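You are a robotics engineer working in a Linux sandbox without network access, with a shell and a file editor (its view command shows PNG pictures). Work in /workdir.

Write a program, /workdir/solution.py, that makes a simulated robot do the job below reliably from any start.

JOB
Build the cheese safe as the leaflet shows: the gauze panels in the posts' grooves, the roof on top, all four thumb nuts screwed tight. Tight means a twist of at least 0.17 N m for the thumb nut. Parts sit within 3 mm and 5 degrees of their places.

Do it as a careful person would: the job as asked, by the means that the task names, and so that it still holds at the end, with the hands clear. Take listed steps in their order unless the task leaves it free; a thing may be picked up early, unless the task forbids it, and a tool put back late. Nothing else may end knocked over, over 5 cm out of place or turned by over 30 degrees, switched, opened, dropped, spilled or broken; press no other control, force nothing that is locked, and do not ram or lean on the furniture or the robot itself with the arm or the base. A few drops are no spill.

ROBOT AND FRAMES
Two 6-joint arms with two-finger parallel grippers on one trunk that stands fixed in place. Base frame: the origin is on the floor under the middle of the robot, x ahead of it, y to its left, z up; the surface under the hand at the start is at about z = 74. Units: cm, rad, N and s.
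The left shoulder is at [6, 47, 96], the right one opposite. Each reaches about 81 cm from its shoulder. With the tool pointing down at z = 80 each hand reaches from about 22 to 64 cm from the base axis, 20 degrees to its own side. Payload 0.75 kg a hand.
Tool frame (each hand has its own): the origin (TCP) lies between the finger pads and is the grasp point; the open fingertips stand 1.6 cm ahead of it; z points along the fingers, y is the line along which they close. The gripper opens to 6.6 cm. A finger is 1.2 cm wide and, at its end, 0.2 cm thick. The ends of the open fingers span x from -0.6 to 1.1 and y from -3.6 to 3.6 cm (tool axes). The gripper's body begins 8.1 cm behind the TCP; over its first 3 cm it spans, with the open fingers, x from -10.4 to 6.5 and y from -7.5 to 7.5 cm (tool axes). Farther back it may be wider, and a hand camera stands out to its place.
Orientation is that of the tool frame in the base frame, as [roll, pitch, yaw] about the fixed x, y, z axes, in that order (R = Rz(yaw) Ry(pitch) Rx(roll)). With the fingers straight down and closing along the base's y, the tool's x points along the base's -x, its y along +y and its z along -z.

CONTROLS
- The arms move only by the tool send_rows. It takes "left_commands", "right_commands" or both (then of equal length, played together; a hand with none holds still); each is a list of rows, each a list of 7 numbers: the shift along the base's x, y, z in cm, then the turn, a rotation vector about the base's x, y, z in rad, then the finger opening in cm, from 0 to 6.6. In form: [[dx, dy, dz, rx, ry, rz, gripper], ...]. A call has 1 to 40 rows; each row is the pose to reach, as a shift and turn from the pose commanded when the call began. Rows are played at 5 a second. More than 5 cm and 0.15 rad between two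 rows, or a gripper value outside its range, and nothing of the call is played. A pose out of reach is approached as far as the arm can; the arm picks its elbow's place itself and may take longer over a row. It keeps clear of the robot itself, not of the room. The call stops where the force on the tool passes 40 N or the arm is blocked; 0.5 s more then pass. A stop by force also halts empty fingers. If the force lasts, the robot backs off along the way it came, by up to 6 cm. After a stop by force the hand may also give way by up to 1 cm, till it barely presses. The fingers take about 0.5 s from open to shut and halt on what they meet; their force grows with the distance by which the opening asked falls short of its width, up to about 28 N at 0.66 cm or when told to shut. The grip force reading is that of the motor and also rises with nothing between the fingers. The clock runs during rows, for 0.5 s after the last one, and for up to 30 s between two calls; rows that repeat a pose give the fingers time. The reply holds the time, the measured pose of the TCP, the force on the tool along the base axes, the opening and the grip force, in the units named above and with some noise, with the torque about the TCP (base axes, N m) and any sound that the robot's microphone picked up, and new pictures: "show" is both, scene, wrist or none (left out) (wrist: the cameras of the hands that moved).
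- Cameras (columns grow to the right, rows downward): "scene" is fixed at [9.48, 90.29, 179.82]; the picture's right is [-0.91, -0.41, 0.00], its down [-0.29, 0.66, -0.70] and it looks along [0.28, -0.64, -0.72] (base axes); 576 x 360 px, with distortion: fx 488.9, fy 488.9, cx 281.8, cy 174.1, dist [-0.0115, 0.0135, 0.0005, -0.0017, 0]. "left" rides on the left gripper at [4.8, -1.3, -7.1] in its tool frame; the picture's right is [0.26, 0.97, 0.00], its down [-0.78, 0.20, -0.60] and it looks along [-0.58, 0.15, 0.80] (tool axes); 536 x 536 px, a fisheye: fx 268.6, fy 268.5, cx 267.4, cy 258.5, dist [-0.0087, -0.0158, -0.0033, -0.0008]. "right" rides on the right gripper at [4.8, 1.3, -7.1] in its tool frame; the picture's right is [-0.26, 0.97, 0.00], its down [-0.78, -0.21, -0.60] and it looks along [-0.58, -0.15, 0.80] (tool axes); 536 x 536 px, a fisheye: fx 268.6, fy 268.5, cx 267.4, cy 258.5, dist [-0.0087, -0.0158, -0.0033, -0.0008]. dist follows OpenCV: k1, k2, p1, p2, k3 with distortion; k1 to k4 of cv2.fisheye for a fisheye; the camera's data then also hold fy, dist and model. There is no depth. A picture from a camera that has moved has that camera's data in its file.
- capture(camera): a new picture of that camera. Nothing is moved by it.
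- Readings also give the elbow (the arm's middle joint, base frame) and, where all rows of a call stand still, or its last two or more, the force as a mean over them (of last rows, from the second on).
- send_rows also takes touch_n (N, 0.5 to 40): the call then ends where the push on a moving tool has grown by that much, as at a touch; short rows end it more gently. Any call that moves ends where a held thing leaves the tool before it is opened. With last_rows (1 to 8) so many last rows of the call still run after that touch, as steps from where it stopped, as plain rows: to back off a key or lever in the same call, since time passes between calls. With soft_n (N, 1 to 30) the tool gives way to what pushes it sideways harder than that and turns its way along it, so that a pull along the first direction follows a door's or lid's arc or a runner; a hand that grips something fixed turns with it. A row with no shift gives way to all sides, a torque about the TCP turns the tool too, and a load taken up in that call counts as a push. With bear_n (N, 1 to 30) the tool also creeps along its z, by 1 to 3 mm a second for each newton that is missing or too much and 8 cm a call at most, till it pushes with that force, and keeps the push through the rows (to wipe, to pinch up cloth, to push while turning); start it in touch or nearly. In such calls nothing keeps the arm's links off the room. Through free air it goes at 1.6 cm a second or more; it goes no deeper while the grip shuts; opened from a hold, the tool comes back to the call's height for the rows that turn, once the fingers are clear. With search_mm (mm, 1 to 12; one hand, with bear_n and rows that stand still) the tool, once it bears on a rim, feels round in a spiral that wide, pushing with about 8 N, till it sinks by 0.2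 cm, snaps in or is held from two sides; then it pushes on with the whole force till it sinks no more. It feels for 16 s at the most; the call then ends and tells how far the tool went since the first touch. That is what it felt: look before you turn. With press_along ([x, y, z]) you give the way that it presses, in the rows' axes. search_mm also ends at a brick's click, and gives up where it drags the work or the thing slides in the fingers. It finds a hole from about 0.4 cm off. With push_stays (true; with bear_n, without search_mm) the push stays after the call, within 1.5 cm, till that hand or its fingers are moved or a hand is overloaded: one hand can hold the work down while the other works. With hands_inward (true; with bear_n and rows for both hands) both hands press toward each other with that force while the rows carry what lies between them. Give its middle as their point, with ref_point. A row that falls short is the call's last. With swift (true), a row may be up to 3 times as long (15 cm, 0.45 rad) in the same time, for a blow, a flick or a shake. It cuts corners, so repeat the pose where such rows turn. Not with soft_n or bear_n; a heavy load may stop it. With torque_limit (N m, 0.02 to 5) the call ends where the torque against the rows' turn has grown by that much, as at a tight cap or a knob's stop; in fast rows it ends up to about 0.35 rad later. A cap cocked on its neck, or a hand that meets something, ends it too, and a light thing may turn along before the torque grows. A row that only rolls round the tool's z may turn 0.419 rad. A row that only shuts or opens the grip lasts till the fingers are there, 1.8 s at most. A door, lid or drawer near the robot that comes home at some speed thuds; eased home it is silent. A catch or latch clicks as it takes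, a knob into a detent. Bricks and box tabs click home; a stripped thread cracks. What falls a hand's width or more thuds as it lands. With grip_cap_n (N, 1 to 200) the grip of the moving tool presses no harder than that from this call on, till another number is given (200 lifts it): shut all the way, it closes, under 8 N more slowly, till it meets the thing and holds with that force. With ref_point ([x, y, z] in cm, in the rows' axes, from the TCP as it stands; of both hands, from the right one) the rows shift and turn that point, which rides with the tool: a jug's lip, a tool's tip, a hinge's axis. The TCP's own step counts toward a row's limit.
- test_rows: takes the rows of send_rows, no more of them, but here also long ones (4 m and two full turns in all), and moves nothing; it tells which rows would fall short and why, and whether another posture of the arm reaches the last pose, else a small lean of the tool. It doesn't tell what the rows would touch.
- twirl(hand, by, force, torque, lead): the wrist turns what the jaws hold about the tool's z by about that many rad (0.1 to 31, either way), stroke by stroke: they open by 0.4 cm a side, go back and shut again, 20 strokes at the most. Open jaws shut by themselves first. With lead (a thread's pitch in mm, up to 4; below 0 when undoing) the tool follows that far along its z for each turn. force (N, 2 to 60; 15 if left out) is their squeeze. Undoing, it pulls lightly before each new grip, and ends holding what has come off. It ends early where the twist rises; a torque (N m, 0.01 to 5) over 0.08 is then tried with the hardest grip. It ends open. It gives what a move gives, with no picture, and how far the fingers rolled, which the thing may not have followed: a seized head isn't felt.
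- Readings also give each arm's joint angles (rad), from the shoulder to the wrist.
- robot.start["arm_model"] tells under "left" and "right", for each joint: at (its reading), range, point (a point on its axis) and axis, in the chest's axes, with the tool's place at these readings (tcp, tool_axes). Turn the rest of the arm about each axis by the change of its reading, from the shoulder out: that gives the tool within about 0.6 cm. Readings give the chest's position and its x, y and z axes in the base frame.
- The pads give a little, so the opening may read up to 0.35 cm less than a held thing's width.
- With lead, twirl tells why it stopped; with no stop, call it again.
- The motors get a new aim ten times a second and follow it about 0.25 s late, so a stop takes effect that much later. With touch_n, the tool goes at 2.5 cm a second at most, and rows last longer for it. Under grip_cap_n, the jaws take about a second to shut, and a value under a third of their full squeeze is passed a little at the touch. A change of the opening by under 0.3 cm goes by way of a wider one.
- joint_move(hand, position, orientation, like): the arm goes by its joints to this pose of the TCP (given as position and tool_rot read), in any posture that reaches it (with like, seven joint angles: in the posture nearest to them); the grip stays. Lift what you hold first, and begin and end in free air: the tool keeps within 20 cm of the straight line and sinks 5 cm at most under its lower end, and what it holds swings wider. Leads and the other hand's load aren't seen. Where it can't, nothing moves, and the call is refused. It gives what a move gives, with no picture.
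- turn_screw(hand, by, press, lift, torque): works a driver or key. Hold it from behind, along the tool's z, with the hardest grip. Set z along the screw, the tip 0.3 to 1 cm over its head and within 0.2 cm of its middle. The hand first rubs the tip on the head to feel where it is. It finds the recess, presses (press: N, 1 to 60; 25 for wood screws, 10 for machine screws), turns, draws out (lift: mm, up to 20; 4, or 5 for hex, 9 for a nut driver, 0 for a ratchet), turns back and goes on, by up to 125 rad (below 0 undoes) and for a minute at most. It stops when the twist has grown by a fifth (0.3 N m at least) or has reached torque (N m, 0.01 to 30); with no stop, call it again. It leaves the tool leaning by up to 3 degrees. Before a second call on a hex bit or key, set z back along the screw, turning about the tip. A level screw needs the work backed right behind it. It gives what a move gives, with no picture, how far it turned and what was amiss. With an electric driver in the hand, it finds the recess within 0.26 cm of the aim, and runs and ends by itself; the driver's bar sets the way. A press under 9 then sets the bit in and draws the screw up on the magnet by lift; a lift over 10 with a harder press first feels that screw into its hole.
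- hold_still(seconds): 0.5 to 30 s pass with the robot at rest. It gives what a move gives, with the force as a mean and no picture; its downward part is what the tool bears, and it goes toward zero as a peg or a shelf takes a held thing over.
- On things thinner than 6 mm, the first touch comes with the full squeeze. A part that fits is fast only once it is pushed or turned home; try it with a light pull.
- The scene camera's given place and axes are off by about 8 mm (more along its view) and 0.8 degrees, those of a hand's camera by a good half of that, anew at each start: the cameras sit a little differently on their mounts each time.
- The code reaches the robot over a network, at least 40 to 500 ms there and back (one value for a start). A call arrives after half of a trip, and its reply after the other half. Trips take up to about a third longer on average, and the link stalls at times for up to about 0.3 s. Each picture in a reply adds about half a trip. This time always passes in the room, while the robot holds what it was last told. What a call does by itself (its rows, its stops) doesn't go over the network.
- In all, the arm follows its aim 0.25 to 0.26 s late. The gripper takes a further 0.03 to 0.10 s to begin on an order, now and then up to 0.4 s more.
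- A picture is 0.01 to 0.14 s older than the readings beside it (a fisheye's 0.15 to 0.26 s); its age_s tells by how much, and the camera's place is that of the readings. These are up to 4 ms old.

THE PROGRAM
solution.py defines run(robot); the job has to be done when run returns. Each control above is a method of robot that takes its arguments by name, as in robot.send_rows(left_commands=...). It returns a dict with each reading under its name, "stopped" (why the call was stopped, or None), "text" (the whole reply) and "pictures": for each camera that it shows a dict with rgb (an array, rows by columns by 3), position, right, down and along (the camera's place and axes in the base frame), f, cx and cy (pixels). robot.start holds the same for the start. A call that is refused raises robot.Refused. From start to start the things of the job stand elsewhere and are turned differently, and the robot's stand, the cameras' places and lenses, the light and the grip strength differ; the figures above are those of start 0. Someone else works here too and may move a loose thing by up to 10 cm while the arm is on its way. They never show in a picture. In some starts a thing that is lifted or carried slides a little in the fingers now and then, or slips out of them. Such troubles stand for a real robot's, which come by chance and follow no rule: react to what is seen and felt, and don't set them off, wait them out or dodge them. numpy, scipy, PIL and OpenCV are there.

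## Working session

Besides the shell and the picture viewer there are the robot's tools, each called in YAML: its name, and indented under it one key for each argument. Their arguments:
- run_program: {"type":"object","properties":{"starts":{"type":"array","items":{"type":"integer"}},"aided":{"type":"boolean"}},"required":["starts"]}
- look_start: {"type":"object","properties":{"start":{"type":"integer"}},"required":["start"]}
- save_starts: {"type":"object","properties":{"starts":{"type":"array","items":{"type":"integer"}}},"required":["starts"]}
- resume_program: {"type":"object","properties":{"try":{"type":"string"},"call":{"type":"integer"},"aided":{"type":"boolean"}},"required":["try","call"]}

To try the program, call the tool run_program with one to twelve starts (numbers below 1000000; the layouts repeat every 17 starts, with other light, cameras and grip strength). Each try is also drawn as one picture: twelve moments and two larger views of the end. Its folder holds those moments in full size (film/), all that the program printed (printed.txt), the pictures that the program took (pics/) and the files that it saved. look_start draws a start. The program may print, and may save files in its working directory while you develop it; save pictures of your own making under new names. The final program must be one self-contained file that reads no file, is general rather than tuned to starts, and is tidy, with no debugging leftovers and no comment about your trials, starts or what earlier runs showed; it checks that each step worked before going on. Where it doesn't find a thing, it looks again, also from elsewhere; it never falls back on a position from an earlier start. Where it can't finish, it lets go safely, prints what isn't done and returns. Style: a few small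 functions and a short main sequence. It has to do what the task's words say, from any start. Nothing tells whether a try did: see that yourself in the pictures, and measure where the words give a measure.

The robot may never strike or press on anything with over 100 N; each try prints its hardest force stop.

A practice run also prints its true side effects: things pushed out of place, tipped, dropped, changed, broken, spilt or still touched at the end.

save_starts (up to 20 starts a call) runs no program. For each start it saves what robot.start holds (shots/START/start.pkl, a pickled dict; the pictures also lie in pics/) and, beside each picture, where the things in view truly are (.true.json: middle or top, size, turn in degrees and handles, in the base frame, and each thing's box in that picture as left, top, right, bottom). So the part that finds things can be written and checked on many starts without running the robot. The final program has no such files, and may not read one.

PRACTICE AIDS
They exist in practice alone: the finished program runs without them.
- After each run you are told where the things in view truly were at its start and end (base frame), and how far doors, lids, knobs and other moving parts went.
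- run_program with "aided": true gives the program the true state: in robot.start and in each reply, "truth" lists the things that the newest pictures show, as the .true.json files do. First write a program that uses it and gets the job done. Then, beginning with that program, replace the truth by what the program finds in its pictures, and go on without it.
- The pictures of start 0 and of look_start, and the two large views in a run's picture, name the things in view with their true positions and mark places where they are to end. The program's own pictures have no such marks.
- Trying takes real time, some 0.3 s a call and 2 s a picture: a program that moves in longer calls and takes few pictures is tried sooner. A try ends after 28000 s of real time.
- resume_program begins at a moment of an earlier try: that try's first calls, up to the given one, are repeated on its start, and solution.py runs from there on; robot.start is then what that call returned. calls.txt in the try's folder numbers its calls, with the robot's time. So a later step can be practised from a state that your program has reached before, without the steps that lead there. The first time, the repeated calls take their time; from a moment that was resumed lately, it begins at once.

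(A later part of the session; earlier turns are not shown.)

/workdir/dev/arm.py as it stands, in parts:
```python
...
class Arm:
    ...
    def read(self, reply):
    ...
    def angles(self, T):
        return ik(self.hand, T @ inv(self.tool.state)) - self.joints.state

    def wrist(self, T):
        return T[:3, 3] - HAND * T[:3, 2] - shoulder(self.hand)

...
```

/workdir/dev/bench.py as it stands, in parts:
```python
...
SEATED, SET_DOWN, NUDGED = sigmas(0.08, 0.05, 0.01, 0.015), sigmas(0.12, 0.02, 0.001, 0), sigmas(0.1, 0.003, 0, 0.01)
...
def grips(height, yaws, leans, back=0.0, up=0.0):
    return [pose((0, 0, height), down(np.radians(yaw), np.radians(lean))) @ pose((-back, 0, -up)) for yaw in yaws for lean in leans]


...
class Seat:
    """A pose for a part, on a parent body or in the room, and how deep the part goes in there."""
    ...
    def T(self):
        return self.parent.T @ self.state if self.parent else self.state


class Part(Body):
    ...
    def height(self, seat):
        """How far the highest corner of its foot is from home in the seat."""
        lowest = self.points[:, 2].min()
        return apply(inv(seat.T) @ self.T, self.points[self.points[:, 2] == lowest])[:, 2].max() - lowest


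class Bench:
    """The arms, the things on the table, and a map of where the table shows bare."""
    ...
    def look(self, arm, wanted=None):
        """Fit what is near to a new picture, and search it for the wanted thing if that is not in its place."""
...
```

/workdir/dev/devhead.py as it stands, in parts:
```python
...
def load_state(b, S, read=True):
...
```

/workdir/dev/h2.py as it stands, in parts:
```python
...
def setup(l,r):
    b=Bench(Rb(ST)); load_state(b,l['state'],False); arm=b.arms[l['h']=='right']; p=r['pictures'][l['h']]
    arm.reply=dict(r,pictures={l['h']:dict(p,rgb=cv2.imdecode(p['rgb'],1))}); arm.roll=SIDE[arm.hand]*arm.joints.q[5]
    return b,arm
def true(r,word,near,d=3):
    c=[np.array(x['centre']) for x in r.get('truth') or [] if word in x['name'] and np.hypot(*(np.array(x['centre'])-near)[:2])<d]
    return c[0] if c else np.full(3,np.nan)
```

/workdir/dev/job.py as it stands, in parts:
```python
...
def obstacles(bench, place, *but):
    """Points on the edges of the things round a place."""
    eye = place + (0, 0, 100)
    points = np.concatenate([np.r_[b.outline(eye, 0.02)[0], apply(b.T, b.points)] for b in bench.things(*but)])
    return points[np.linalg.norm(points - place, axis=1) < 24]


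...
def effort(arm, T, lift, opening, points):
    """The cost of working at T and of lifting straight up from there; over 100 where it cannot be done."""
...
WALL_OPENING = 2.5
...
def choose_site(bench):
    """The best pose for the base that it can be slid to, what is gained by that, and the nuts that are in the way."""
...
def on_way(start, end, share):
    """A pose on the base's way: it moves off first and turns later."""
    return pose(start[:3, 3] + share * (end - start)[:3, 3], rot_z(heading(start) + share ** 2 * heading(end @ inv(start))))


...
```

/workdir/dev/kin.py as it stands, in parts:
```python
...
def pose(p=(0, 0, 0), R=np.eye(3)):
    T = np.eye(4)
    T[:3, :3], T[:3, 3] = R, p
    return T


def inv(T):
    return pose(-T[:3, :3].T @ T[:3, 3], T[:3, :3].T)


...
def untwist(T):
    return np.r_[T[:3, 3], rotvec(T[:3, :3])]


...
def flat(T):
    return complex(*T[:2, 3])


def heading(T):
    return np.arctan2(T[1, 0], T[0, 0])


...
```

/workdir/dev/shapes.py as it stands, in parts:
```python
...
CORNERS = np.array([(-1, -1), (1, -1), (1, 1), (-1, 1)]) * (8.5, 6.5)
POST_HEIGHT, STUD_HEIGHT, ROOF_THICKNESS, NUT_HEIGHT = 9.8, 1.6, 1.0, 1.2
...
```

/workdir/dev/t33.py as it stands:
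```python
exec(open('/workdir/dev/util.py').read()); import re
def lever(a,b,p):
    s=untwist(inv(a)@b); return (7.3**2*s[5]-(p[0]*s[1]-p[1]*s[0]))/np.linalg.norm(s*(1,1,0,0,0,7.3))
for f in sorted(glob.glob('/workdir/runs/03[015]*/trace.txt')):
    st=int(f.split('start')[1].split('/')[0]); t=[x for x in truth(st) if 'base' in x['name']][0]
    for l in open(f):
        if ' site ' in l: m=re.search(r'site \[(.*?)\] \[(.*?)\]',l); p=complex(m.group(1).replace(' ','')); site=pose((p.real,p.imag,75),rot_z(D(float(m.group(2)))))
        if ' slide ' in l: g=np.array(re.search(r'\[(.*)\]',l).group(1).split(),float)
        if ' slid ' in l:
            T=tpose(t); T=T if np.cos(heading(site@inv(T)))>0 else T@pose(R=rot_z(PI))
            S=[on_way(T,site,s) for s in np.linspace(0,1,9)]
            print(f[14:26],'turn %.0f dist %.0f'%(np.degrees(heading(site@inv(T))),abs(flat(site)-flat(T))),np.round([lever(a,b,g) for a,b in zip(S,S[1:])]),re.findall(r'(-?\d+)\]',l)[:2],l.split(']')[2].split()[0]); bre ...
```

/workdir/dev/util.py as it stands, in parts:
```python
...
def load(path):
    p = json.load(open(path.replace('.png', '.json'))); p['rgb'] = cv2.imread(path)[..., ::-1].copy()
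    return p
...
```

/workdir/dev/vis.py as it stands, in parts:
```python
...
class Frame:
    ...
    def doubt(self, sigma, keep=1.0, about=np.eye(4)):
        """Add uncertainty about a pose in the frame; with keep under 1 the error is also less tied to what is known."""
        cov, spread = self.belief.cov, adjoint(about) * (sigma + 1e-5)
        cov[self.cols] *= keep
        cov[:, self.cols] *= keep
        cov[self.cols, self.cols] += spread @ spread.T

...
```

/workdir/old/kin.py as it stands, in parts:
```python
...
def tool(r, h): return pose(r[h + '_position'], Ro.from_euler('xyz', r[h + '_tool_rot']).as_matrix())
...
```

```bash
cd /workdir; cat dev/devhead.py; cat dev/dry.py; cat dev/dry9.py; python3 dev/t33.py
```

```text
import pickle, time, os
LOG = []
RESUME = None
np.set_printoptions(precision=2, suppress=True, linewidth=200)
D = np.radians
def fmt(a):
    if isinstance(a, (float, np.floating)): return '%.2f' % a
    if isinstance(a, np.ndarray) and a.shape == (6,): return '[%.2f %.2f %.2f|%.0f %.0f %.0f]' % (*a[:3], *(1e3 * a[3:]))
    return str(a)
def say(*a):
    with open('trace.txt', 'a') as f: print('c%d t%.0f' % (Spy.calls, Spy.clock), *map(fmt, a), file=f)
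def note(kind, *a):
    if kind == 'move':
        arm, T, way, lead, usual = a
        LOG.append(dict(kind=kind, h=arm.hand, q=arm.joints.q, goal=arm.angles(T), way=way, lead=lead, usual=usual, force=arm.reply[arm.hand + '_contact_force']))
    if kind == 'view':
        view, arm, used, shown = a
        im = cv2.resize(view.rgb.astype(np.uint8), None, fx=1.5, fy=1.5, interpolation=cv2.INTER_CUBIC)
        for uv, good, _ in view.drawn.values():
            for p, g in zip(uv, good): cv2.circle(im, np.int32(((p + .5) * 1.5 - .5) * 16), 12, (0, 255, 0) if g else (255, 0, 0), -1, cv2.LINE_AA, 4)
        cv2.imwrite('v%03d.jpg' % Spy.calls, im[..., ::-1], [1, 88])
        say('  view', arm.hand[0], 'fing %.2f' % np.mean([f.score for f in arm.fingers]), ' '.join(
            ('' if r in shown else 'LOST') + '(' + ' '.join('%s:%.2f/%d' % (b.name, b.score, b.count) for b in r.family() if b.count) + ')' for r in used))
    if kind == 'say': say(*a)
    if kind == 'nut': report(*a)
    if kind == 'truth' and a[1].name == 'nut' and a[0].reply.get('truth'): say('   true nut', tr(a[0], 'nut', a[1].T[:3, 3], 4), 'post', tr(a[0], 'post', a[1].T[:3, 3], 4), 'roof', tr(a[0], 'roof'))
    if kind == 'after': AFTER(*a)
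    if kind == 'search': say('  search', a[0].name, a[1], np.round(a[2], 2))
    if kind == 'state': pickle.dump(dump_state(a[0]), open('state%03d.pkl' % Spy.calls, 'wb')); say('STATE', Spy.calls)
    if kind == 'before':
        LOG.append(dict(kind=kind, call=Spy.calls, state=dump_state(a[0]), h=a[1].hand))
    if kind == 'resume' and RESUME:
        load_state(a[0], pickle.load(open(RESUME, 'rb'))); return True
AFTER = lambda *a: None
def tr(arm, word, near=None, r=3):
    return [(x['centre'], x['yaw'], x['tilt']) for x in arm.reply.get('truth') or [] if word in x['name'] and (near is None or np.hypot(*(np.array(x['centre']) - near)[:2]) < r)]
def report(tag, arm, nut):
    r = arm.reply; seat = nut.seat if nut.parent is not arm.tool else nut; n = tr(arm, 'nut', seat.T[:3, 3], 3); ro = tr(arm, 'roof')
    say(tag, 'tz %.2f' % r[arm.hand + '_wrist_torque'][2], 'roll %.3f' % arm.roll, 'lead6 %.0f' % (1e3 * (ik(arm.hand, arm.aim) - arm.joints.q)[5]),
        'gap', arm.gap, 'gf', r[arm.hand + '_grip_force'], 'tool', arm.tool.T[:3, 3] - seat.T[:3, 3], r[arm.hand + '_contact_force'], 'nut', n and ro and (n[0][0], n[0][1] - ro[0][1]), 'roof', ro)
class Spy:
    calls = 0; clock = 0
    def __init__(s, robot): s.robot = robot; s.start = robot.start; s.Refused = robot.Refused; s.t0 = time.time()
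    def __getattr__(s, name):
        def call(**kw):
            t = time.time(); r = getattr(s.robot, name)(**kw); Spy.calls += 1; Spy.clock = r['clock']
            LOG.append(dict(kind='call', name=name, kw=kw, reply=r, real=time.time() - t))
            if r.get('stopped'): say('  STOP', r['stopped'])
            if any(w in r['text'] for w in ('sound', 'heard', 'thud', 'crack', 'click')): say('  SOUND', extra(r))
            return r
        return call
def run(robot):
    robot = Spy(robot)
    try: main(robot)
    finally:
        print('calls', Spy.calls, 'clock', round(Spy.clock), 'real', round(time.time() - robot.t0), 'in calls', round(sum(l.get('real', 0) for l in LOG)))
        for l in LOG:
            for p in ((l.get('reply') or {}).get('pictures') or {}).values(): p['rgb'] = cv2.imencode('.jpg', np.ascontiguousarray(p['rgb'][..., :3]), [1, 95])[1]
            if 'state' in l: l['state']['cov'] = l['state']['cov'].astype(np.float64)
        pickle.dump(LOG, open('log.pkl', 'wb'))
def tpose(t, dz=0): return pose(np.array(t['centre']) + [0, 0, dz], rot_z(D(t['yaw'])))
def extra(r):
    skip = ('clock', 'left_', 'right_', 'chest', 'left joints', 'right joints', 'truth')
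    return ' | '.join(l for l in r['text'].split('\n') if not l.startswith(skip))[:600]
def all_seats(b): return b.sockets + b.grooves + [b.crown] + b.studs
def dump_state(b):
    B = b.belief; ix = {id(f): i for i, f in enumerate(B.frames)}
    seat = lambda s: all_seats(b).index(s) if s in all_seats(b) else (ix.get(id(s.parent)), s.state, s.depth)
    return dict(cov=B.cov.copy(), frames=[(f.state, ix.get(id(f.parent)), f.found, seat(f.seat) if hasattr(f, 'seat') else None) for f in B.frames],
                turned=[n.turned for n in b.nuts], arms=[(a.aim, a.opening, a.joints.q, ix.get(id(a.held)), a.gap) for a in b.arms], bare=b.bare.astype(np.int8))
def load_state(b, S, read=True):
    B = b.belief; B.cov = S['cov'].copy(); fr = lambda p: None if p is None else B.frames[p]; b.bare = S['bare'].astype(float)
    for f, (s, p, k, seat) in zip(B.frames, S['frames']):
        f.state, f.parent, f.found = s, fr(p), k
        if seat is not None: f.seat = all_seats(b)[seat] if isinstance(seat, int) else Seat(fr(seat[0]), *seat[1:])
    for n, t in zip(b.nuts, S.get('turned', ())): n.turned = t
    for a, (aim, o, q, held, gap) in zip(b.arms, S['arms']):
        a.aim, a.opening, a.joints.q, a.held, a.gap = aim, o, q, fr(held), gap
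        if read: a.read(a.reply); a.samples = 3
# kinematic dry run of the job from the stored surveys: no pictures, perfect moves; reports near-collisions
exec(open('/workdir/dev/util.py').read())
src=open('/workdir/dev/devhead.py').read(); exec(src[src.index('def all_seats'):]); exec(src[src.index('def fmt'):src.index('def say')])
VERB='-v' in sys.argv
def extra(r): return ''
class Fake:
    class Refused(Exception): pass
    def __init__(s,start): s.start=start; s.r=dict(start,pictures=None); s.t=0; s.calls=0; s.worst=(9,''); s.nv=0
    def put(s,h,T):
        s.r=dict(s.r); s.r[h+'_position']=T[:3,3]; s.r[h+'_tool_rot']=Rotation.from_matrix(T[:3,:3]).as_euler('xyz')
    def send_rows(s,**kw):
        for h in SIDE:
            rows=kw.get(h+'_commands')
            if not rows: continue
            A=bench.arms[h=='right']; T0=read_tool(s.r,h); rows=np.array(rows); assert len(rows)<=40
            pts=obstacles(bench,T0[:3,3],A.held) if 0 else np.concatenate([np.r_[b.outline(np.array([40,0,170.]),.015)[0]] for b in bench.things(A.held)])
            for r in rows:
                T=pose(T0[:3,3]+r[:3],Rotation.from_rotvec(r[3:6]).as_matrix()@T0[:3,:3]); Tt=fk(h,ik(h,T)+A.joints.state)@A.tool.state
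                x,y,z=apply(inv(Tt),pts).T
                c=min(np.max([np.abs(x+1.95)-8.45,np.abs(y)-7.5,z+8.1],0).min(),np.max([np.abs(x-5)-2,np.abs(y)-3.5,z+5.8],0).min())
                if c<s.worst[0]: s.worst=(round(c,1),'hand %s c%d %s'%(h,s.calls,A.held and A.held.name))
                if A.held and len(rows)>12 and kw.get('show'):
                    P=apply(Tt@A.held.state@inv(A.held.T),A.held.outline(np.array([40,0,170.]),.01)[0])
                    c=min(b.gap(P).min() for b in bench.things(A.held))
                    if c<min(s.worst[0],.15) and np.linalg.norm(r[:3])>1.5: s.worst=(round(c,1),'load %s c%d'%(A.held.name,s.calls))
            s.put(h,T); s.r[h+'_finger_gap']=rows[-1,6] or s.width; s.t+=len(rows)*.2+.7; s.calls+=1
        return s.r
    def twirl(s,**kw): return dict(s.r,**{'fingers rolled':3})
def note(kind,*a):
    if kind=='say':
        if a[0]=='route': rb.width=dict(post=2.3,panel=.5,roof=1.8,nut=2.25)[a[1]]; line.append('%s%s%.0f%s:%.0f'%(a[1][:2],a[3][0].upper(),a[5],'' if a[-1] else '*',a[2]))
        if a[0]=='slide': rb.width=1.36; line.append('slide%s%.2f:%.0f'%(a[3][0].upper(),a[2],a[1]))
        if a[0]=='site': line.append('(%.0f,%.0f,%.0f c%.0f e%.0f)'%(a[1][0].real,a[1][0].imag,a[2][0],a[3],a[6]))
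        if VERB: print(rb.calls,*map(fmt,a))
    if kind=='resume':
        global bench; bench=a[0]; load_state(bench,pickle.load(open(f'/workdir/dev/survey/{L}.pkl','rb')),False)
        for A in bench.arms: rb.put(A.hand,fk(A.hand,A.joints.q))
        for A in bench.arms: A.read(rb.r); A.aim=A.neutral()
        return True
Arm.play=lambda s,q:np.zeros((2,6))
def nolook(s,arm,wanted=None):
    rb.nv+=1
    for b in s.things(): b.score=1
    return None,s.things()
def screw_down(*a): return .45
bench=None
SHOW={}
Bench.look=nolook
for a in sys.argv[1:]:
    if a.endswith(".py"): exec(open(a).read())
for L in [int(a) for a in sys.argv[1:] if a.isdigit()]:
    rb=Fake(pickle.load(open(f'/workdir/shots/{L}/start.pkl','rb'))); line=[]; t0=time.time(); main(rb)
    print(L,' '.join(line),'| t%.0f c%d v%d'%(rb.t,rb.calls,rb.nv),rb.worst,'%.0fs'%(time.time()-t0),flush=True)
PAST_THREAD=-9
030_start83/ turn 69 dist 17 [12. 13. 13. 13. 13. 12. 11. 10.] ['-44', '-182'] 1.51
030_start85/ turn 41 dist 19 [ 6.  7.  8.  9. 10. 11. 12. 13.] ['-35', '-126'] 1.44
031_start70/ turn -90 dist 6 [-13. -14. -13. -12. -11. -10.  -9.  -8.] ['37', '72'] 1.34
031_start71/ turn 39 dist 7 [12. 13. 13. 13. 13. 13. 12. 12.] ['-44', '-239'] 1.55
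031_start72/ turn -31 dist 14 [ -6.  -6.  -7.  -8.  -9.  -9. -10. -11.] ['37', '198'] 1.53
031_start73/ turn 19 dist 12 [7. 8. 8. 8. 8. 8. 7. 7.] ['-30', '-50'] 1.34
031_start76/ turn -60 dist 10 [-11. -12. -13. -13. -14. -13. -13. -12.] ['48', '359'] 1.75
031_start79/ turn 80 dist 5 [-1.  3.  5.  6.  7.  8.  9.  9.] ['-43', '-208'] 1.56
035_start102 turn 42 dist 19 [ 7.  7.  8.  9. 10. 11. 12. 13.] ['-41', '-265'] 1.64
035_start104 turn -90 dist 6 [-13. -14. -13. -12. -11. -10.  -9.  -8.] ['36', '36'] 1.83
035_start109 turn -30 dist 13 [-11. -12. -12. -12. -12. -12. -11. -10.] ['35', '319'] 1.75
035_start110 turn -59 dist 10 [-11. -12. -13. -13. -13. -13. -13. -13.] ['40', '367'] 1.83
035_start113 turn 80 dist 5 [13. 14. 13. 12. 11. 10.  9.  9.] ['-39', '-39'] 2.16
035_start114 turn -0 dist 6 [7. 7. 7. 7. 7. 7. 7. 7.] ['-13', '-24'] 1.37
035_start117 turn 68 dist 17 [ 5.  6.  7.  8. 10. 11. 12. 13.] ['-37', '-116'] 1.44
035_start120 turn 20 dist 5 [ 9. 10. 10. 10. 10. 10. 10. 10.] ['-31', '-96'] 1.42
035_start71/ turn 39 dist 7 [ 5.  7.  8.  9. 10. 10. 11. 12.] ['-35', '-160'] 1.48
035_start72/ turn -31 dist 14 [ -6.  -6.  -7.  -8.  -9. -10. -10. -11.] ['42', '199'] 1.54
```

```bash
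cd /workdir; cat dev/util.py | head -30; cat > dev/t34.py <<'EOF'
exec(open('/workdir/dev/util.py').read())
src=open('/workdir/dev/devhead.py').read(); exec(src[src.index('def all_seats'):])
def note(*a): pass
class R: pass
def lever(a,b,p):
    s=untwist(inv(a)@b); return abs(7.3**2*s[5]-(p[0]*s[1]-p[1]*s[0]))/np.linalg.norm(s*(1,1,0,0,0,7.3))
for L in range(17):
    rb=R(); rb.start=pickle.load(open(f'/workdir/shots/{L}/start.pkl','rb')); bench=Bench(rb)
    load_state(bench,pickle.load(open(f'/workdir/dev/survey/{L}.pkl','rb')),False)
    site,gain,inway=choose_site(bench)
    if gain<=4: print(L,'no slide'); continue
    for n in inway: n.found=False
    shares=np.linspace(0,1,5); stops=[on_way(bench.base.T,site,s) for s in shares]; points=obstacles(bench,bench.base.T[:3,3],bench.base); opts=[]
    for corner,out in ((c,np.sign(c)*ax) for c in CORNERS for ax in np.eye(2)):
        for grip in grips(0,np.degrees(np.arctan2(out[1],out[0]))+np.array([-90,90]),(0,10),back=.26,up=.77):
            grip=pose(np.r_[corner+1.52*out,0])@grip
            for arm in bench.arms:
                costs=np.maximum.accumulate([effort(arm,T@grip,1.5,WALL_OPENING,points) for T in stops])[1:]
                costs+=100*np.cumsum(np.abs(np.diff([arm.angles(T@grip)[5] for T in stops]))>2)
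                opts.append((costs[-1],tuple(corner),arm.hand[0],np.round(costs),np.round([lever(a,b,grip[:3,3]) for a,b in zip(stops,stops[1:])])))
    print(L,'turn %.0f dist %.0f gain %.0f'%(np.degrees(heading(site@inv(bench.base.T))),abs(flat(site)-flat(bench.base.T)),gain))
    for c in CORNERS:
        o=min((o for o in opts if o[1]==tuple(c)),key=lambda o:np.minimum(o[3],101).sum()); print('    ',o[2],o[3],o[4])
EOF
python3 dev/t34.py
```

```text
import os
os.environ['OMP_NUM_THREADS']=os.environ['OPENBLAS_NUM_THREADS']='1'
import json, pickle, glob, sys, time
import numpy as np
np.set_printoptions(precision=3,suppress=True,linewidth=200)
for _f in ('kin','shapes','vis','find','arm','bench','job'):
    if os.path.exists(f'/workdir/dev/{_f}.py'): exec(compile(open(f'/workdir/dev/{_f}.py').read(),f'/workdir/dev/{_f}.py','exec'))
D=np.radians
def load(path):
    p = json.load(open(path.replace('.png', '.json'))); p['rgb'] = cv2.imread(path)[..., ::-1].copy()
    return p
def read_pose(pic):
    U, _, V = np.linalg.svd(np.c_[pic['right'], pic['down'], pic['along']])
    return pose(pic['position'], U @ V)
def draw(v,s=1.5,crop=None,mask=False):
    im=v.rgb.astype(np.uint8).copy()
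    if mask:
        vv,u=np.indices((268,268))*2.; f=(v.cast(v.camera.belief.bodies(),np.c_[u.ravel(),vv.ravel()])[1]==PAINT['finger']).reshape(268,268)
        f=cv2.resize(f.astype(np.uint8),(536,536))|~v.open
        e=cv2.morphologyEx(f.astype(np.uint8),cv2.MORPH_GRADIENT,np.ones((2,2),np.uint8))>0; im[e]=(200,0,200)
    im=cv2.resize(im,None,fx=s,fy=s,interpolation=cv2.INTER_CUBIC)
    for uv,good,_ in v.drawn.values():
        for p,g in zip(uv,good): cv2.circle(im,np.int32(((p+.5)*s-.5)*16),12,(0,255,0) if g else (255,0,0),-1,cv2.LINE_AA,4)
    if crop: im=im[int(crop[1]*s):int(crop[3]*s),int(crop[0]*s):int(crop[2]*s)]
    return im
def save(ims,cols=2,out='/workdir/pics/m.png'):
    h=max(i.shape[0] for i in ims); w=max(i.shape[1] for i in ims)
    cols=min(cols,len(ims)); W=np.zeros((h*((len(ims)+cols-1)//cols),w*cols,3),np.uint8)
    for k,i in enumerate(ims): W[h*(k//cols):h*(k//cols)+i.shape[0],w*(k%cols):w*(k%cols)+i.shape[1]]=i
    cv2.imwrite(out,W[...,::-1])
0 turn 40 dist 19 gain 20194
     l [269. 269. 269. 269.] [12. 13. 13. 13.]
     l [173. 173. 173. 173.] [5. 5. 5. 5.]
     l [15. 15. 15. 15.] [11. 10.  8.  5.]
     l [0. 0. 1. 1.] [ 6.  8. 10. 12.]
1 turn 20 dist 5 gain 657
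     r [0. 0. 0. 0.] [ 9. 10. 10. 10.]
     l [0. 0. 0. 7.] [9. 7. 5. 3.]
     l [1. 1. 1. 1.] [8. 5. 3. 0.]
     r [2. 6. 7. 7.] [11. 12. 13. 13.]
2 turn -80 dist 8 gain 1726
     l [  1.  49. 247. 347.] [ 2.  5.  8. 10.]
     l [26. 26. 26. 26.] [9. 3. 0. 3.]
     l [1. 1. 1. 2.] [3. 5. 5. 4.]
     l [0. 0. 0. 0.] [13. 13. 12. 10.]
3 turn 40 dist 8 gain 3557
     r [0. 0. 0. 0.] [12. 13. 13. 12.]
     l [164. 164. 164. 164.] [2. 0. 1. 0.]
     l [2. 4. 4. 4.] [11.  8.  5.  2.]
     l [0. 0. 0. 0.] [ 4.  7.  9. 10.]
4 turn -30 dist 13 gain 7507
     l [0. 0. 0. 0.] [ 6.  7.  8. 10.]
     r [1. 1. 1. 3.] [11. 10.  8.  6.]
     l [170. 170. 170. 170.] [7. 6. 5. 5.]
     l [2. 2. 2. 2.] [11. 12. 12. 11.]
5 turn 20 dist 12 gain 9269
     r [0. 0. 0. 0.] [10. 10. 10. 10.]
     l [166. 166. 166. 166.] [10. 10.  9.  8.]
     l [1. 1. 1. 1.] [7. 6. 5. 3.]
     r [1. 1. 1. 1.] [11. 12. 13. 13.]
6 turn 70 dist 6 gain 3117
     r [0. 0. 1. 1.] [ 7.  9. 10. 11.]
     l [166. 166. 166. 166.] [10. 10.  9.  7.]
     l [128. 128. 128. 128.] [2. 1. 3. 3.]
     l [0. 0. 0. 3.] [5. 1. 4. 7.]
7 turn -30 dist 13 gain 6650
     l [0. 0. 0. 0.] [ 8.  9. 11. 12.]
     l [ 0.  0.  0. 17.] [10.  9.  7.  4.]
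     l [28. 28. 28. 28.] [5. 5. 4. 4.]
     l [0. 0. 0. 0.] [12. 13. 13. 12.]
8 turn -60 dist 10 gain 2727
     l [1. 1. 1. 1.] [12. 13. 13. 13.]
     l [12. 12. 12. 12.] [8. 4. 0. 4.]
     l [ 0.  1.  7. 19.] [8. 5. 3. 1.]
     l [2. 2. 2. 2.] [11. 11. 10.  8.]
9 turn 70 dist 11 gain 2124
     l [1. 1. 1. 1.] [0. 3. 6. 9.]
     l [1. 1. 1. 1.] [13. 14. 12. 10.]
     l [130. 130. 130. 130.] [4. 5. 4. 3.]
     l [  9.   9. 106. 155.] [10.  6.  2.  1.]
10 turn -10 dist 14 gain 6052
     l [171. 171. 171. 171.] [10.  9.  9.  9.]
     l [160. 160. 160. 160.] [10. 11. 11. 11.]
     l [0. 0. 0. 0.] [10. 10. 11. 11.]
     r [0. 0. 1. 1.] [10. 10.  9.  8.]
11 turn 70 dist 4 gain 818
     l [1. 1. 1. 1.] [1. 5. 7. 8.]
     l [1. 1. 1. 1.] [14. 12. 11.  9.]
     l [9. 9. 9. 9.] [7. 8. 7. 6.]
     l [  8.  12. 125. 215.] [6. 1. 3. 5.]
12 turn -0 dist 6 gain 342
     r [2. 2. 2. 2.] [12. 12. 12. 12.]
     l [1. 1. 1. 1.] [4. 4. 4. 4.]
     l [0. 0. 0. 0.] [11. 11. 11. 11.]
     l [0. 0. 0. 0.] [7. 7. 7. 7.]
13 turn 80 dist 13 gain 5859
     r [0. 0. 0. 0.] [12. 14. 13. 12.]
     r [  2.  19. 162. 167.] [3. 5. 4. 2.]
     l [25. 25. 25. 25.] [10.  6.  3.  0.]
     l [  1.   1.  22. 103.] [ 1.  3.  7. 10.]
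14 turn -70 dist 2 gain 625
     l [79. 79. 79. 79.] [10.  9.  9.  9.]
     r [0. 0. 0. 8.] [3. 3. 5. 6.]
     l [ 0.  0.  4. 15.] [2. 5. 6. 6.]
     l [3. 9. 9. 9.] [14. 11.  9.  8.]
15 turn 70 dist 17 gain 25102
     r [0. 0. 1. 1.] [13. 14. 14. 12.]
     l [180. 180. 180. 180.] [3. 2. 2. 3.]
     l [170. 170. 170. 170.] [11.  8.  6.  2.]
     r [1. 1. 1. 1.] [ 5.  7. 10. 12.]
16 turn 60 dist 16 gain 5761
     l [11. 11. 11. 11.] [12. 14. 14. 13.]
     l [167. 167. 167. 167.] [1. 0. 0. 1.]
     l [ 8.  8.  8. 33.] [11.  9.  6.  3.]
     l [0. 0. 0. 0.] [ 3.  5.  8. 11.]
```

```bash
cd /workdir; cat dev/ed.py; diff -q dev/job.py old/dev_1420/job.py; grep -n "slid \| in \[\|slide \|site " runs/035_start1{13,10,02}/trace.txt | cut -c1-200
```

```text
def sub(f,old,new):
    p='/workdir/dev/'+f; s=open(p).read(); assert s.count(old)==1,(f,old,s.count(old)); open(p,'w').write(s.replace(old,new))
def between(f,start,end,new):
    p='/workdir/dev/'+f; s=open(p).read(); a=s.index(start); b=s.index(end,a); open(p,'w').write(s[:a]+new+s[b:])
runs/035_start113/trace.txt:22:c11 t47 site [31.29+9.15j] [64.39] 17.14 850.83 edge 21.00 [0.06 0.   0.   0.  ] [0. 0. 0. 0.]
runs/035_start113/trace.txt:35:c20 t78 site [30.14+8.06j] [74.1] 14.78 831.07 edge 21.00 [0. 0. 0. 0.] [0. 0. 0. 0.]
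runs/035_start113/trace.txt:36:c20 t78 slide 0.70 0.00 left [10.02 -6.62  0.8 ]
runs/035_start113/trace.txt:38:c23 t91 in [0.05 -0.01 -0.02|-1 1 3]
runs/035_start113/trace.txt:40:c25 t98 slid [0.45 0.38 -0.05|-3 -14 -39] [0.45 0.38 0.00|0 0 -39] 2.16 [11.9, -9.4, -7.4]
runs/035_start113/trace.txt:42:c26 t101 slid [0.18 0.13 0.05|8 -4 -3] [0.18 0.13 0.00|0 0 -3] 2.17 [5.0, -0.9, -6.6]
runs/035_start113/trace.txt:45:c29 t108 site [30.06+8.26j] [73.91] 13.58 13.58 edge 21.00 [0.02 0.   0.   0.  ] [0. 0. 0. 0.]
runs/035_start110/trace.txt:18:c8 t35 site [32.35+6.73j] [-110.28] 11.10 2842.97 edge 21.00 [0. 0. 0. 0.] [0.   0.   0.06 0.  ]
runs/035_start110/trace.txt:19:c8 t35 slide 0.65 0.00 left [-10.02  -6.24   0.77]
runs/035_start110/trace.txt:21:c11 t47 in [-0.07 0.06 -0.01|-0 2 6]
runs/035_start110/trace.txt:23:c13 t54 slid [-0.52 0.46 0.01|-6 -2 40] [-3.06 3.10 -0.02|0 -1 367] 1.83 [-6.5, 8.7, 2.6]
runs/035_start110/trace.txt:25:c14 t58 slid [-0.26 -0.10 0.05|2 2 -2] [-0.23 -0.20 -0.02|1 -0 -5] 1.79 [-4.5, 6.7, 2.2]
runs/035_start110/trace.txt:27:c17 t64 site [32.19+7.07j] [-110.67] 9.74 9.74 edge 21.00 [0. 0. 0. 0.] [0. 0. 0. 0.]
runs/035_start102/trace.txt:19:c8 t36 site [38.42+14.28j] [77.71] 45.22 19870.98 edge 30.00 [9.74 0.   0.   0.  ] [0. 0. 0. 0.]
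runs/035_start102/trace.txt:20:c8 t36 slide 0.71 0.00 left [-10.02   6.38   0.8 ]
runs/035_start102/trace.txt:26:c11 t50 site [38.48+14.47j] [79.03] 47.32 4120.05 edge 30.00 [9.43 0.   0.   0.  ] [0. 0. 0. 0.]
runs/035_start102/trace.txt:27:c11 t50 slide 0.33 0.00 left [-10.02   6.24   0.77]
runs/035_start102/trace.txt:29:c13 t56 in [0.01 -0.08 -0.09|-1 0 -2]
runs/035_start102/trace.txt:31:c15 t62 slid [-0.15 -0.41 0.07|1 -6 -41] [-1.78 -2.22 0.00|-0 -0 -265] 1.64 [-6.7, 13.4, 2.3]
runs/035_start102/trace.txt:33:c16 t66 slid [-0.26 -0.10 0.04|-5 0 -5] [-0.67 -0.65 0.00|-0 -0 -70] 1.76 [-7.0, 13.1, 0.0]
runs/035_start102/trace.txt:35:c17 t68 slid [-0.23 -0.09 -0.02|-7 6 1] [-0.42 -0.35 0.00|-0 -0 -30] 1.78 [-6.5, 9.5, 2.2]
runs/035_start102/trace.txt:37:c20 t75 site [37.6+13.79j] [86.87] 43.67 50.83 edge 30.00 [12.54  0.    0.    0.  ] [0. 0. 0. 0.]
runs/035_start102/trace.txt:38:c20 t75 slide 0.30 0.00 left [-8.76  8.02  0.77]
runs/035_start102/trace.txt:40:c22 t84 in [0.05 0.05 -0.03|0 3 3]
runs/035_start102/trace.txt:42:c24 t88 slid [-0.03 -0.35 0.11|1 -13 -26] [-0.35 -0.78 0.00|-0 -0 -75] 1.36 [-1.7, 7.6, 1.4]
runs/035_start102/trace.txt:44:c25 t91 slid [0.03 -0.23 -0.02|-4 6 -6] [-0.35 -0.68 0.00|-0 -0 -59] 1.48 [-4.4, 15.6, 2.8]
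runs/035_start102/trace.txt:46:c26 t94 slid [-0.13 0.03 0.06|-3 -1 0] [-0.35 -0.21 0.01|-0 0 -30] 1.49 [-4.8, 14.7, 1.2]
runs/035_start102/trace.txt:48:c29 t101 site [37.6+14.3j] [84.79] 43.53 50.89 edge 30.00 [8.01 0.   0.   0.  ] [0. 0. 0. 0.]
runs/035_start102/trace.txt:49:c29 t101 slide 0.24 0.00 left [-8.76  8.02  0.77]
runs/035_start102/trace.txt:51:c31 t107 in [-0.08 -0.00 0.05|0 2 0]
runs/035_start102/trace.txt:53:c33 t111 slid [-0.43 0.17 -0.03|3 3 -18] [-0.47 0.07 0.01|-0 0 -28] 1.34 [6.6, -18.5, -8.5]
runs/035_start102/trace.txt:55:c36 t117 site [37.48+13.7j] [82.98] 48.15 48.15 edge 30.00 [10.33  0.    0.    0.  ] [0. 0. 0. 0.]
```

```bash
cd /workdir; for f in runs/03[015]_start*/trace.txt; do echo "$f $(grep -c 'LOST(base' $f)"; done | tr '\n' ' '; echo; for f in runs/035_start*/trace.txt; do grep -A2 'LOST(base' $f | grep -v "^--" | grep -B2 " at " | grep -A2 "LOST(base" | cut -c1-170 | head -8 | sed "s/^/${f:14:3} /"; done | grep -v "^113" | head -50
```

```text
runs/030_start83/trace.txt 0 runs/030_start85/trace.txt 0 runs/031_start70/trace.txt 0 runs/031_start71/trace.txt 0 runs/031_start72/trace.txt 0 runs/031_start73/trace.txt 0 runs/031_start76/trace.txt 0 runs/031_start79/trace.txt 0 runs/035_start102/trace.txt 1 runs/035_start104/trace.txt 1 runs/035_start109/trace.txt 0 runs/035_start110/trace.txt 0 runs/035_start113/trace.txt 11 runs/035_start114/trace.txt 0 runs/035_start117/trace.txt 0 runs/035_start120/trace.txt 0 runs/035_start71/trace.txt 0 runs/035_start72/trace.txt 1 
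102 c184 t634   view l fing 0.97 LOST(base:0.00/48 post:0.00/8 roof:0.00/51) LOST() (nut:0.66/113)
102 c184 t634 at nut [-0.05 -0.12 1.43|-3 1 8] 1.44 in hand [-0.   -0.04  1.97] lean 0 0.66 2.41 [1.7, -2.7, 4.9]sed: -e expression #1, char 9: unknown option to 's'
sed: -e expression #1, char 9: unknown option to 's'
```

```bash
cd /workdir; sed -n '/^c172 /,$p' runs/035_start120/trace.txt | cut -c1-260 | head -32; cat dev/h2.py; cat dev/t32.py
```

```text
c172 t558   view r fing 0.92 (base:1.00/47 post:0.70/10 roof:0.98/184 nut:0.79/75 nut:0.57/87 nut:0.43/49) (post holder:0.92/51) (panel holder:0.89/44)
c172 t558 placed [0.17 -0.01 -0.00|0 -0 2618] 0.79 75
c172 t558    true nut [([26.2, 4.8, 87.4], 15.0, 0)] post [] roof [([32.6, 6.5, 87.7], -109.0, 0)]
c172 t558 route nut 8.16 left lean 0.00 [41.41 12.39 87.42] True
c174 t568   view l fing 0.73 (roof:0.98/123 nut:0.72/87 nut:0.53/53) LOST() LOST()
c176 t571 pick nut left [-0.07 0.01 -0.01|-3 -4 4] 2.37
c178 t577   view l fing 0.98 (roof:1.00/61) (post holder:0.98/117) (panel holder:0.58/60) (nut:0.67/115)
c178 t577 at nut [-0.06 -0.03 1.29|10 -5 -1] 1.30 in hand [0.02 0.06 2.1 ] lean 1 0.67 2.37 [0.9, -1.1, 5.4]
c178 t577    true nut [([41.3, 12.4, 89.5], 76.0, 0)] post [([41.5, 12.5, 81.0], 161.0, 0)] roof [([32.6, 6.5, 87.7], -109.0, 0)]
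c179 t580   view l fing 0.91 (roof:0.97/76) (post holder:0.99/111) (panel holder:0.70/46) (nut:0.53/113)
c179 t580 at nut [-0.16 -0.17 -0.30|4 3 3] -0.29 in hand [0.02 0.06 2.07] lean 1 0.53 2.35 [7.9, -8.0, 14.0]
c179 t580    true nut [([41.5, 12.2, 88.0], 74.0, 2)] post [([41.6, 12.5, 81.1], 161.0, 1)] roof [([32.6, 6.5, 87.7], -110.0, 0)]
c180 t582 stroke 2.78 tz 0.00 roll 2.834 lead6 -17 gap 2.35 gf 25.10 tool [-0.04  0.07  2.07] [2.6, -2.2, 8.1] nut ([41.6, 11.9, 88.0], 24.0) roof [([33.2, 6.3, 87.9], -110.0, 1)]
c182 t586   view l fing 1.00 (base:0.41/111 post:0.20/10 roof:0.62/173 nut:0.48/46 nut:0.23/77) (post holder:0.99/93) (panel holder:0.93/67)
c182 t586 placed [-0.00 0.12 -0.10|-0 0 524] 0.23 77
c182 t586    true nut [([40.6, 12.0, 87.7], -76.0, 19)] post [([41.5, 12.5, 81.0], 161.0, 0)] roof [([32.5, 6.5, 87.7], -109.0, 0)]
c183 t593   search base 0.25 [0.58 0.46]
c183 t593   view l fing 1.00 (roof:1.00/78 nut:0.00/87) (post holder:0.83/124) (panel holder:0.70/70)
c185 t602 TWIST [] 2.78
c187 t606   view l fing 1.00 (post:0.42/12 post:0.75/4 roof:0.96/107 nut:0.00/7) (post holder:0.66/134) (panel holder:0.54/63)
c188 t607   view l fing 1.00 (post:0.42/12 post:0.50/4 roof:0.95/107 nut:0.00/7) (post holder:0.66/134) (panel holder:0.49/63)
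c188 t607   view l fing 1.00 (post:0.42/12 post:0.50/4 roof:0.95/107 nut:0.00/7) (panel holder:0.49/63) (roof:0.95/107) (post holder:0.66/134) (nut:0.00/7) () LOST(nut:0.15/42) ()
c189 t610   view l fing 0.99 (post:0.50/12 post:0.60/10 roof:0.89/158 nut:0.60/45) (post holder:0.67/130) (panel holder:0.95/111)
c189 t610   view l fing 0.99 (post:0.50/12 post:0.60/10 roof:0.89/158 nut:0.60/45) (panel holder:0.95/111) (roof:0.89/158) (post holder:0.67/130) () (nut:0.60/45) LOST(nut:0.15/42) ()
c190 t613   view l fing 1.00 LOST() (post holder:0.93/114) (panel holder:0.57/54)
c190 t613   view l fing 1.00 () (panel holder:0.57/54) () (post holder:0.93/114) () () LOST(nut:0.15/42) ()
c191 t619   view l fing 0.77 (base:0.70/69 post:0.44/32 post:0.59/41 panel:0.42/33 roof:0.76/143 nut:0.74/38 nut:0.52/42) (post holder:0.70/122) (panel holder:0.78/146)
c191 t619   view l fing 0.77 (base:0.70/69 post:0.44/32 post:0.59/41 panel:0.42/33 roof:0.76/143 nut:0.74/38 nut:0.52/42) (panel holder:0.78/146) (roof:0.76/143) (post holder:0.70/122) (nut:0.74/38) (nut:0.52/42) LOST(nut:0.15/42) ()
c193 t627   view r fing 0.94 (base:0.49/74 post:0.72/18 post:0.00/30 panel:0.39/46 roof:0.96/94 nut:0.51/49)
c193 t627   view r fing 0.94 (base:0.49/74 post:0.72/18 post:0.00/30 panel:0.39/46 roof:0.96/94 nut:0.51/49) (panel holder:1.00/15) (roof:0.96/94) () () (nut:0.51/49) LOST(nut:0.15/42) ()
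c194 t630   view r fing 0.98 LOST()
c194 t630   view r fing 0.98 () () () () () () LOST(nut:0.15/42) ()
# replay harness from a dev run's log
exec(open('/workdir/dev/util.py').read())
src=open('/workdir/dev/devhead.py').read(); exec(src[src.index('def all_seats'):])
class Rb:
    def __init__(s,start): s.start=start
def looks(run):
    log=pickle.load(open(f'/workdir/runs/{run}/log.pkl','rb')); last={}; out=[]
    for l in log:
        if l['kind']=='call':
            for h in (l['reply'].get('pictures') or {}): last[h]=l['reply']
        if l['kind']=='before': out.append((l,last[l['h']]))
    return out
ST=pickle.load(open('/workdir/shots/0/start.pkl','rb'))
def setup(l,r):
    b=Bench(Rb(ST)); load_state(b,l['state'],False); arm=b.arms[l['h']=='right']; p=r['pictures'][l['h']]
    arm.reply=dict(r,pictures={l['h']:dict(p,rgb=cv2.imdecode(p['rgb'],1))}); arm.roll=SIDE[arm.hand]*arm.joints.q[5]
    return b,arm
def true(r,word,near,d=3):
    c=[np.array(x['centre']) for x in r.get('truth') or [] if word in x['name'] and np.hypot(*(np.array(x['centre'])-near)[:2])<d]
    return c[0] if c else np.full(3,np.nan)
exec(open('/workdir/dev/h2.py').read()); np.set_printoptions(precision=2,suppress=True,sign='+',floatmode='fixed')
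cases=[]
for d in sorted(glob.glob('/workdir/runs/035*')):
    run=d.split('/')[-1]
    for l,r in looks(run):
        b,arm=setup(l,r); n=arm.held
        if n in b.nuts and min(n.off(s) for s in b.studs)<1 and b.roof.parent is b.base:
            cases.append((run,l,r))
            v,_=b.look(arm,b.base); s=min(b.studs,key=n.off); R=arm.tool.T[:3,:3]; f=lambda x:(x@R)[:2]
            post=min(b.posts,key=lambda p:p.off(s)); tn,tp=true(r,'nut',n.T[:3,3]),true(r,'post',n.T[:3,3]); hole=apply(b.roof.T,np.c_[CORNERS,np.ones(4)]); hole=hole[np.linalg.norm(hole-n.T[:3,3],axis=1).argmin()]
            Z=np.array([1,1,0]); nc=apply(n.T,(0,0,.6))
            print(run[9:],l['call'],l['h'][0],'z%.1f'%n.height(s),'est',f((n.T-s.T)[:3,3]*Z),'true',f((tn-tp)*Z),'nuterr',f((nc-tn)*Z),'seaterr',f((s.T[:3,3]-tp)*Z),'hole-seat',f((hole-s.T[:3,3])*Z),'%.2f'%n.score)
pickle.dump(cases,open('/workdir/dev/nutcases.pkl','wb'))
```

```bash
cd /workdir; cat > dev/t35.py <<'EOF'
exec(open('/workdir/dev/h2.py').read()); np.set_printoptions(precision=2,suppress=True,sign='+',floatmode='fixed')
def note(*a): pass
from multiprocessing import Pool
cases=pickle.load(open('/workdir/dev/nutcases.pkl','rb'))
def one(k):
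    run,l,r=cases[k]; b,arm=setup(l,r); n=arm.held
    R=arm.tool.T[:3,:3]; f=lambda x:((x*(1,1,0))@R)[:2]; s=min(b.studs,key=n.off); pre=f((n.T-s.T)[:3,3])
    b.studs=[Seat(b.roof,pose(np.r_[c,STUD_HEIGHT])) for c in CORNERS]; b.roof.doubt(NUDGED)
    v,_=b.look(arm,b.base); s=min(b.studs,key=n.off)
    tn,tp=true(r,'nut',n.T[:3,3]),true(r,'post',n.T[:3,3])
    return run[9:],l['call'],l['h'][0],n.height(s),pre,f((n.T-s.T)[:3,3]),f(tn-tp),round(arm.roll,1),f(arm.wrist(arm.tool.T))/np.hypot(*arm.wrist(arm.tool.T)[:2])
with Pool(os.cpu_count()) as p: out=p.map(one,range(len(cases)))
for a,b in zip(out,out[1:]):
    if a[3]>.5 and b[3]<.5: print(a[0],a[1],a[2],'hover',a[5],'| z%.1f'%b[3],'exec',b[4],'est',b[5],'true',b[6],'roll',b[7],'rad',b[8])
EOF
nproc; time python3 dev/t35.py
```

```text
2
102 155 l hover [+0.07 -0.03] | z-0.1 exec [-0.25 -0.11] est [-0.03 -0.14] true [-0.14 -0.02] roll -0.2 rad [-0.98 -0.21]
102 184 l hover [-0.10 -0.02] | z-0.2 exec [-0.22 +0.00] est [-0.04 -0.14] true [-0.13 +0.05] roll 0.1 rad [-0.99 +0.12]
102 213 l hover [-0.14 -0.08] | z-0.0 exec [-0.33 +0.17] est [-0.10 +0.11] true [+nan +nan] roll 0.1 rad [-1.00 +0.07]
102 215 l hover [-0.20 -0.20] | z0.0 exec [-0.42 +0.03] est [-0.17 -0.06] true [+nan +nan] roll 0.1 rad [-1.00 +0.07]
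102 217 l hover [+0.05 -0.17] | z-0.0 exec [-0.35 -0.05] est [-0.07 -0.14] true [+nan +nan] roll 0.1 rad [-1.00 +0.08]
102 246 l hover [-0.13 -0.02] | z-0.2 exec [-0.33 -0.06] est [-0.22 -0.08] true [-0.14 -0.02] roll -0.1 rad [-0.99 -0.10]
104 128 r hover [-0.14 +0.15] | z-0.2 exec [-0.24 -0.02] est [-0.11 -0.04] true [-0.14 -0.01] roll 0.2 rad [-0.99 +0.15]
104 147 r hover [+0.05 +0.13] | z-0.2 exec [-0.16 -0.02] est [-0.02 +0.00] true [+0.00 +0.00] roll -0.1 rad [-0.99 -0.14]
104 177 l hover [-0.11 -0.01] | z0.0 exec [-0.28 +0.00] est [-0.02 -0.10] true [-0.13 -0.29] roll -0.1 rad [-1.00 -0.02]
104 207 l hover [-0.18 -0.07] | z-0.3 exec [-0.16 +0.13] est [-0.06 +0.07] true [+0.22 -0.03] roll 0.3 rad [-0.95 +0.31]
104 390 l hover [+0.06 -0.05] | z0.0 exec [-0.18 +0.03] est [-0.13 -0.06] true [+0.00 +0.00] roll -0.0 rad [-1.00 +0.03]
109 143 l hover [-0.08 +0.11] | z-0.1 exec [-0.19 +0.02] est [-0.07 +0.00] true [-0.14 +0.04] roll 0.2 rad [-0.99 +0.15]
109 163 r hover [+0.21 -0.18] | z-0.3 exec [-0.19 +0.05] est [-0.09 +0.00] true [+0.00 +0.00] roll 0.2 rad [-0.99 +0.12]
109 191 l hover [+0.03 -0.17] | z-0.1 exec [-0.14 +0.05] est [+0.01 +0.01] true [+0.00 +0.00] roll -0.1 rad [-0.99 -0.13]
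109 220 l hover [-0.16 -0.04] | z-0.2 exec [-0.32 +0.06] est [-0.24 -0.03] true [-0.14 +0.04] roll 0.1 rad [-0.99 +0.15]
110 132 r hover [-0.25 -0.16] | z-0.1 exec [-0.31 -0.07] est [-0.04 +0.05] true [-0.22 -0.02] roll -0.2 rad [-0.98 -0.22]
110 160 l hover [-0.05 -0.07] | z-0.1 exec [-0.18 +0.04] est [-0.11 -0.04] true [-0.06 +0.08] roll 0.1 rad [-0.99 +0.11]
110 179 l hover [-0.18 -0.06] | z-0.2 exec [-0.22 +0.06] est [-0.27 -0.03] true [+0.00 +0.00] roll 0.2 rad [-0.98 +0.20]
110 208 l hover [-0.15 -0.07] | z-0.1 exec [-0.27 -0.03] est [-0.28 -0.17] true [-0.52 -0.64] roll -0.0 rad [-1.00 +0.01]
110 224 l hover [-0.18 -0.02] | z-0.2 exec [-0.20 +0.04] est [-0.16 -0.01] true [-0.08 -0.06] roll -0.0 rad [-1.00 +0.01]
114 140 r hover [-0.01 +0.02] | z-0.1 exec [-0.12 -0.00] est [+0.03 -0.05] true [-0.07 -0.07] roll 0.2 rad [-0.99 +0.16]
114 159 r hover [-0.02 -0.03] | z-0.1 exec [-0.16 -0.03] est [-0.07 -0.02] true [-0.10 +0.03] roll -0.1 rad [-0.99 -0.12]
114 194 l hover [-0.00 +0.06] | z-0.1 exec [-0.26 +0.06] est [-0.17 +0.03] true [+0.00 +0.00] roll 0.1 rad [-1.00 +0.05]
114 223 l hover [-0.20 -0.01] | z-0.1 exec [-0.32 +0.05] est [-0.26 -0.05] true [-0.14 +0.00] roll -0.0 rad [-0.99 -0.10]
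117 154 r hover [-0.29 -0.09] | z-0.1 exec [-0.20 -0.01] est [+0.01 +0.07] true [-0.14 +0.00] roll 0.1 rad [-0.99 +0.10]
117 182 l hover [-0.02 +0.00] | z-0.1 exec [-0.25 +0.04] est [+0.09 -0.03] true [-0.07 -0.07] roll 0.0 rad [-1.00 +0.09]
117 202 r hover [-0.13 -0.12] | z-0.0 exec [-0.23 -0.03] est [-0.21 +0.12] true [-0.03 -0.10] roll -0.2 rad [-0.98 -0.21]
117 232 l hover [-0.12 -0.03] | z-0.1 exec [-0.22 +0.05] est [-0.14 +0.03] true [-0.07 -0.07] roll -0.1 rad [-1.00 -0.03]
120 121 r hover [-0.18 -0.05] | z-0.2 exec [-0.29 +0.06] est [-0.14 +0.12] true [-0.14 +0.01] roll 0.2 rad [-0.97 +0.25]
120 149 l hover [-0.05 +0.03] | z-0.3 exec [-0.16 -0.01] est [-0.03 -0.11] true [+0.00 +0.00] roll 0.1 rad [-0.99 +0.17]
120 178 l hover [+0.01 -0.07] | z-0.2 exec [-0.32 -0.04] est [-0.10 -0.12] true [-0.16 -0.27] roll 0.1 rad [-1.00 +0.09]
71 128 r hover [-0.10 +0.14] | z-0.2 exec [-0.17 +0.05] est [-0.09 +0.06] true [+0.00 +0.00] roll 0.1 rad [-0.98 +0.18]
71 156 l hover [-0.13 +0.07] | z-0.1 exec [-0.23 +0.05] est [+0.05 +0.02] true [+0.00 +0.00] roll 0.1 rad [-1.00 +0.10]
71 176 r hover [-0.28 +0.08] | z-0.2 exec [-0.25 +0.03] est [-0.18 +0.10] true [-0.13 -0.07] roll -0.2 rad [-0.99 -0.10]
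71 204 l hover [-0.06 -0.10] | z-0.1 exec [-0.30 -0.00] est [-0.12 -0.11] true [-0.07 -0.07] roll -0.0 rad [-1.00 -0.04]
72 175 r hover [-0.11 -0.05] | z-0.1 exec [-0.22 +0.06] est [-0.06 +0.05] true [-0.14 -0.00] roll 0.1 rad [-0.99 +0.15]
72 203 l hover [-0.11 +0.11] | z-0.1 exec [-0.20 +0.13] est [-0.07 +0.05] true [-0.10 -0.03] roll 0.1 rad [-0.99 +0.13]
72 237 l hover [-0.05 -0.06] | z-0.1 exec [-0.32 +0.04] est [-0.01 +0.00] true [-0.14 -0.00] roll 0.0 rad [-1.00 +0.03]
72 266 l hover [-0.17 -0.07] | z-0.1 exec [-0.23 -0.08] est [-0.17 -0.15] true [+0.00 +0.00] roll -0.1 rad [-0.99 -0.11]
real	0m25.399s
user	0m47.169s
sys	0m0.636s
```

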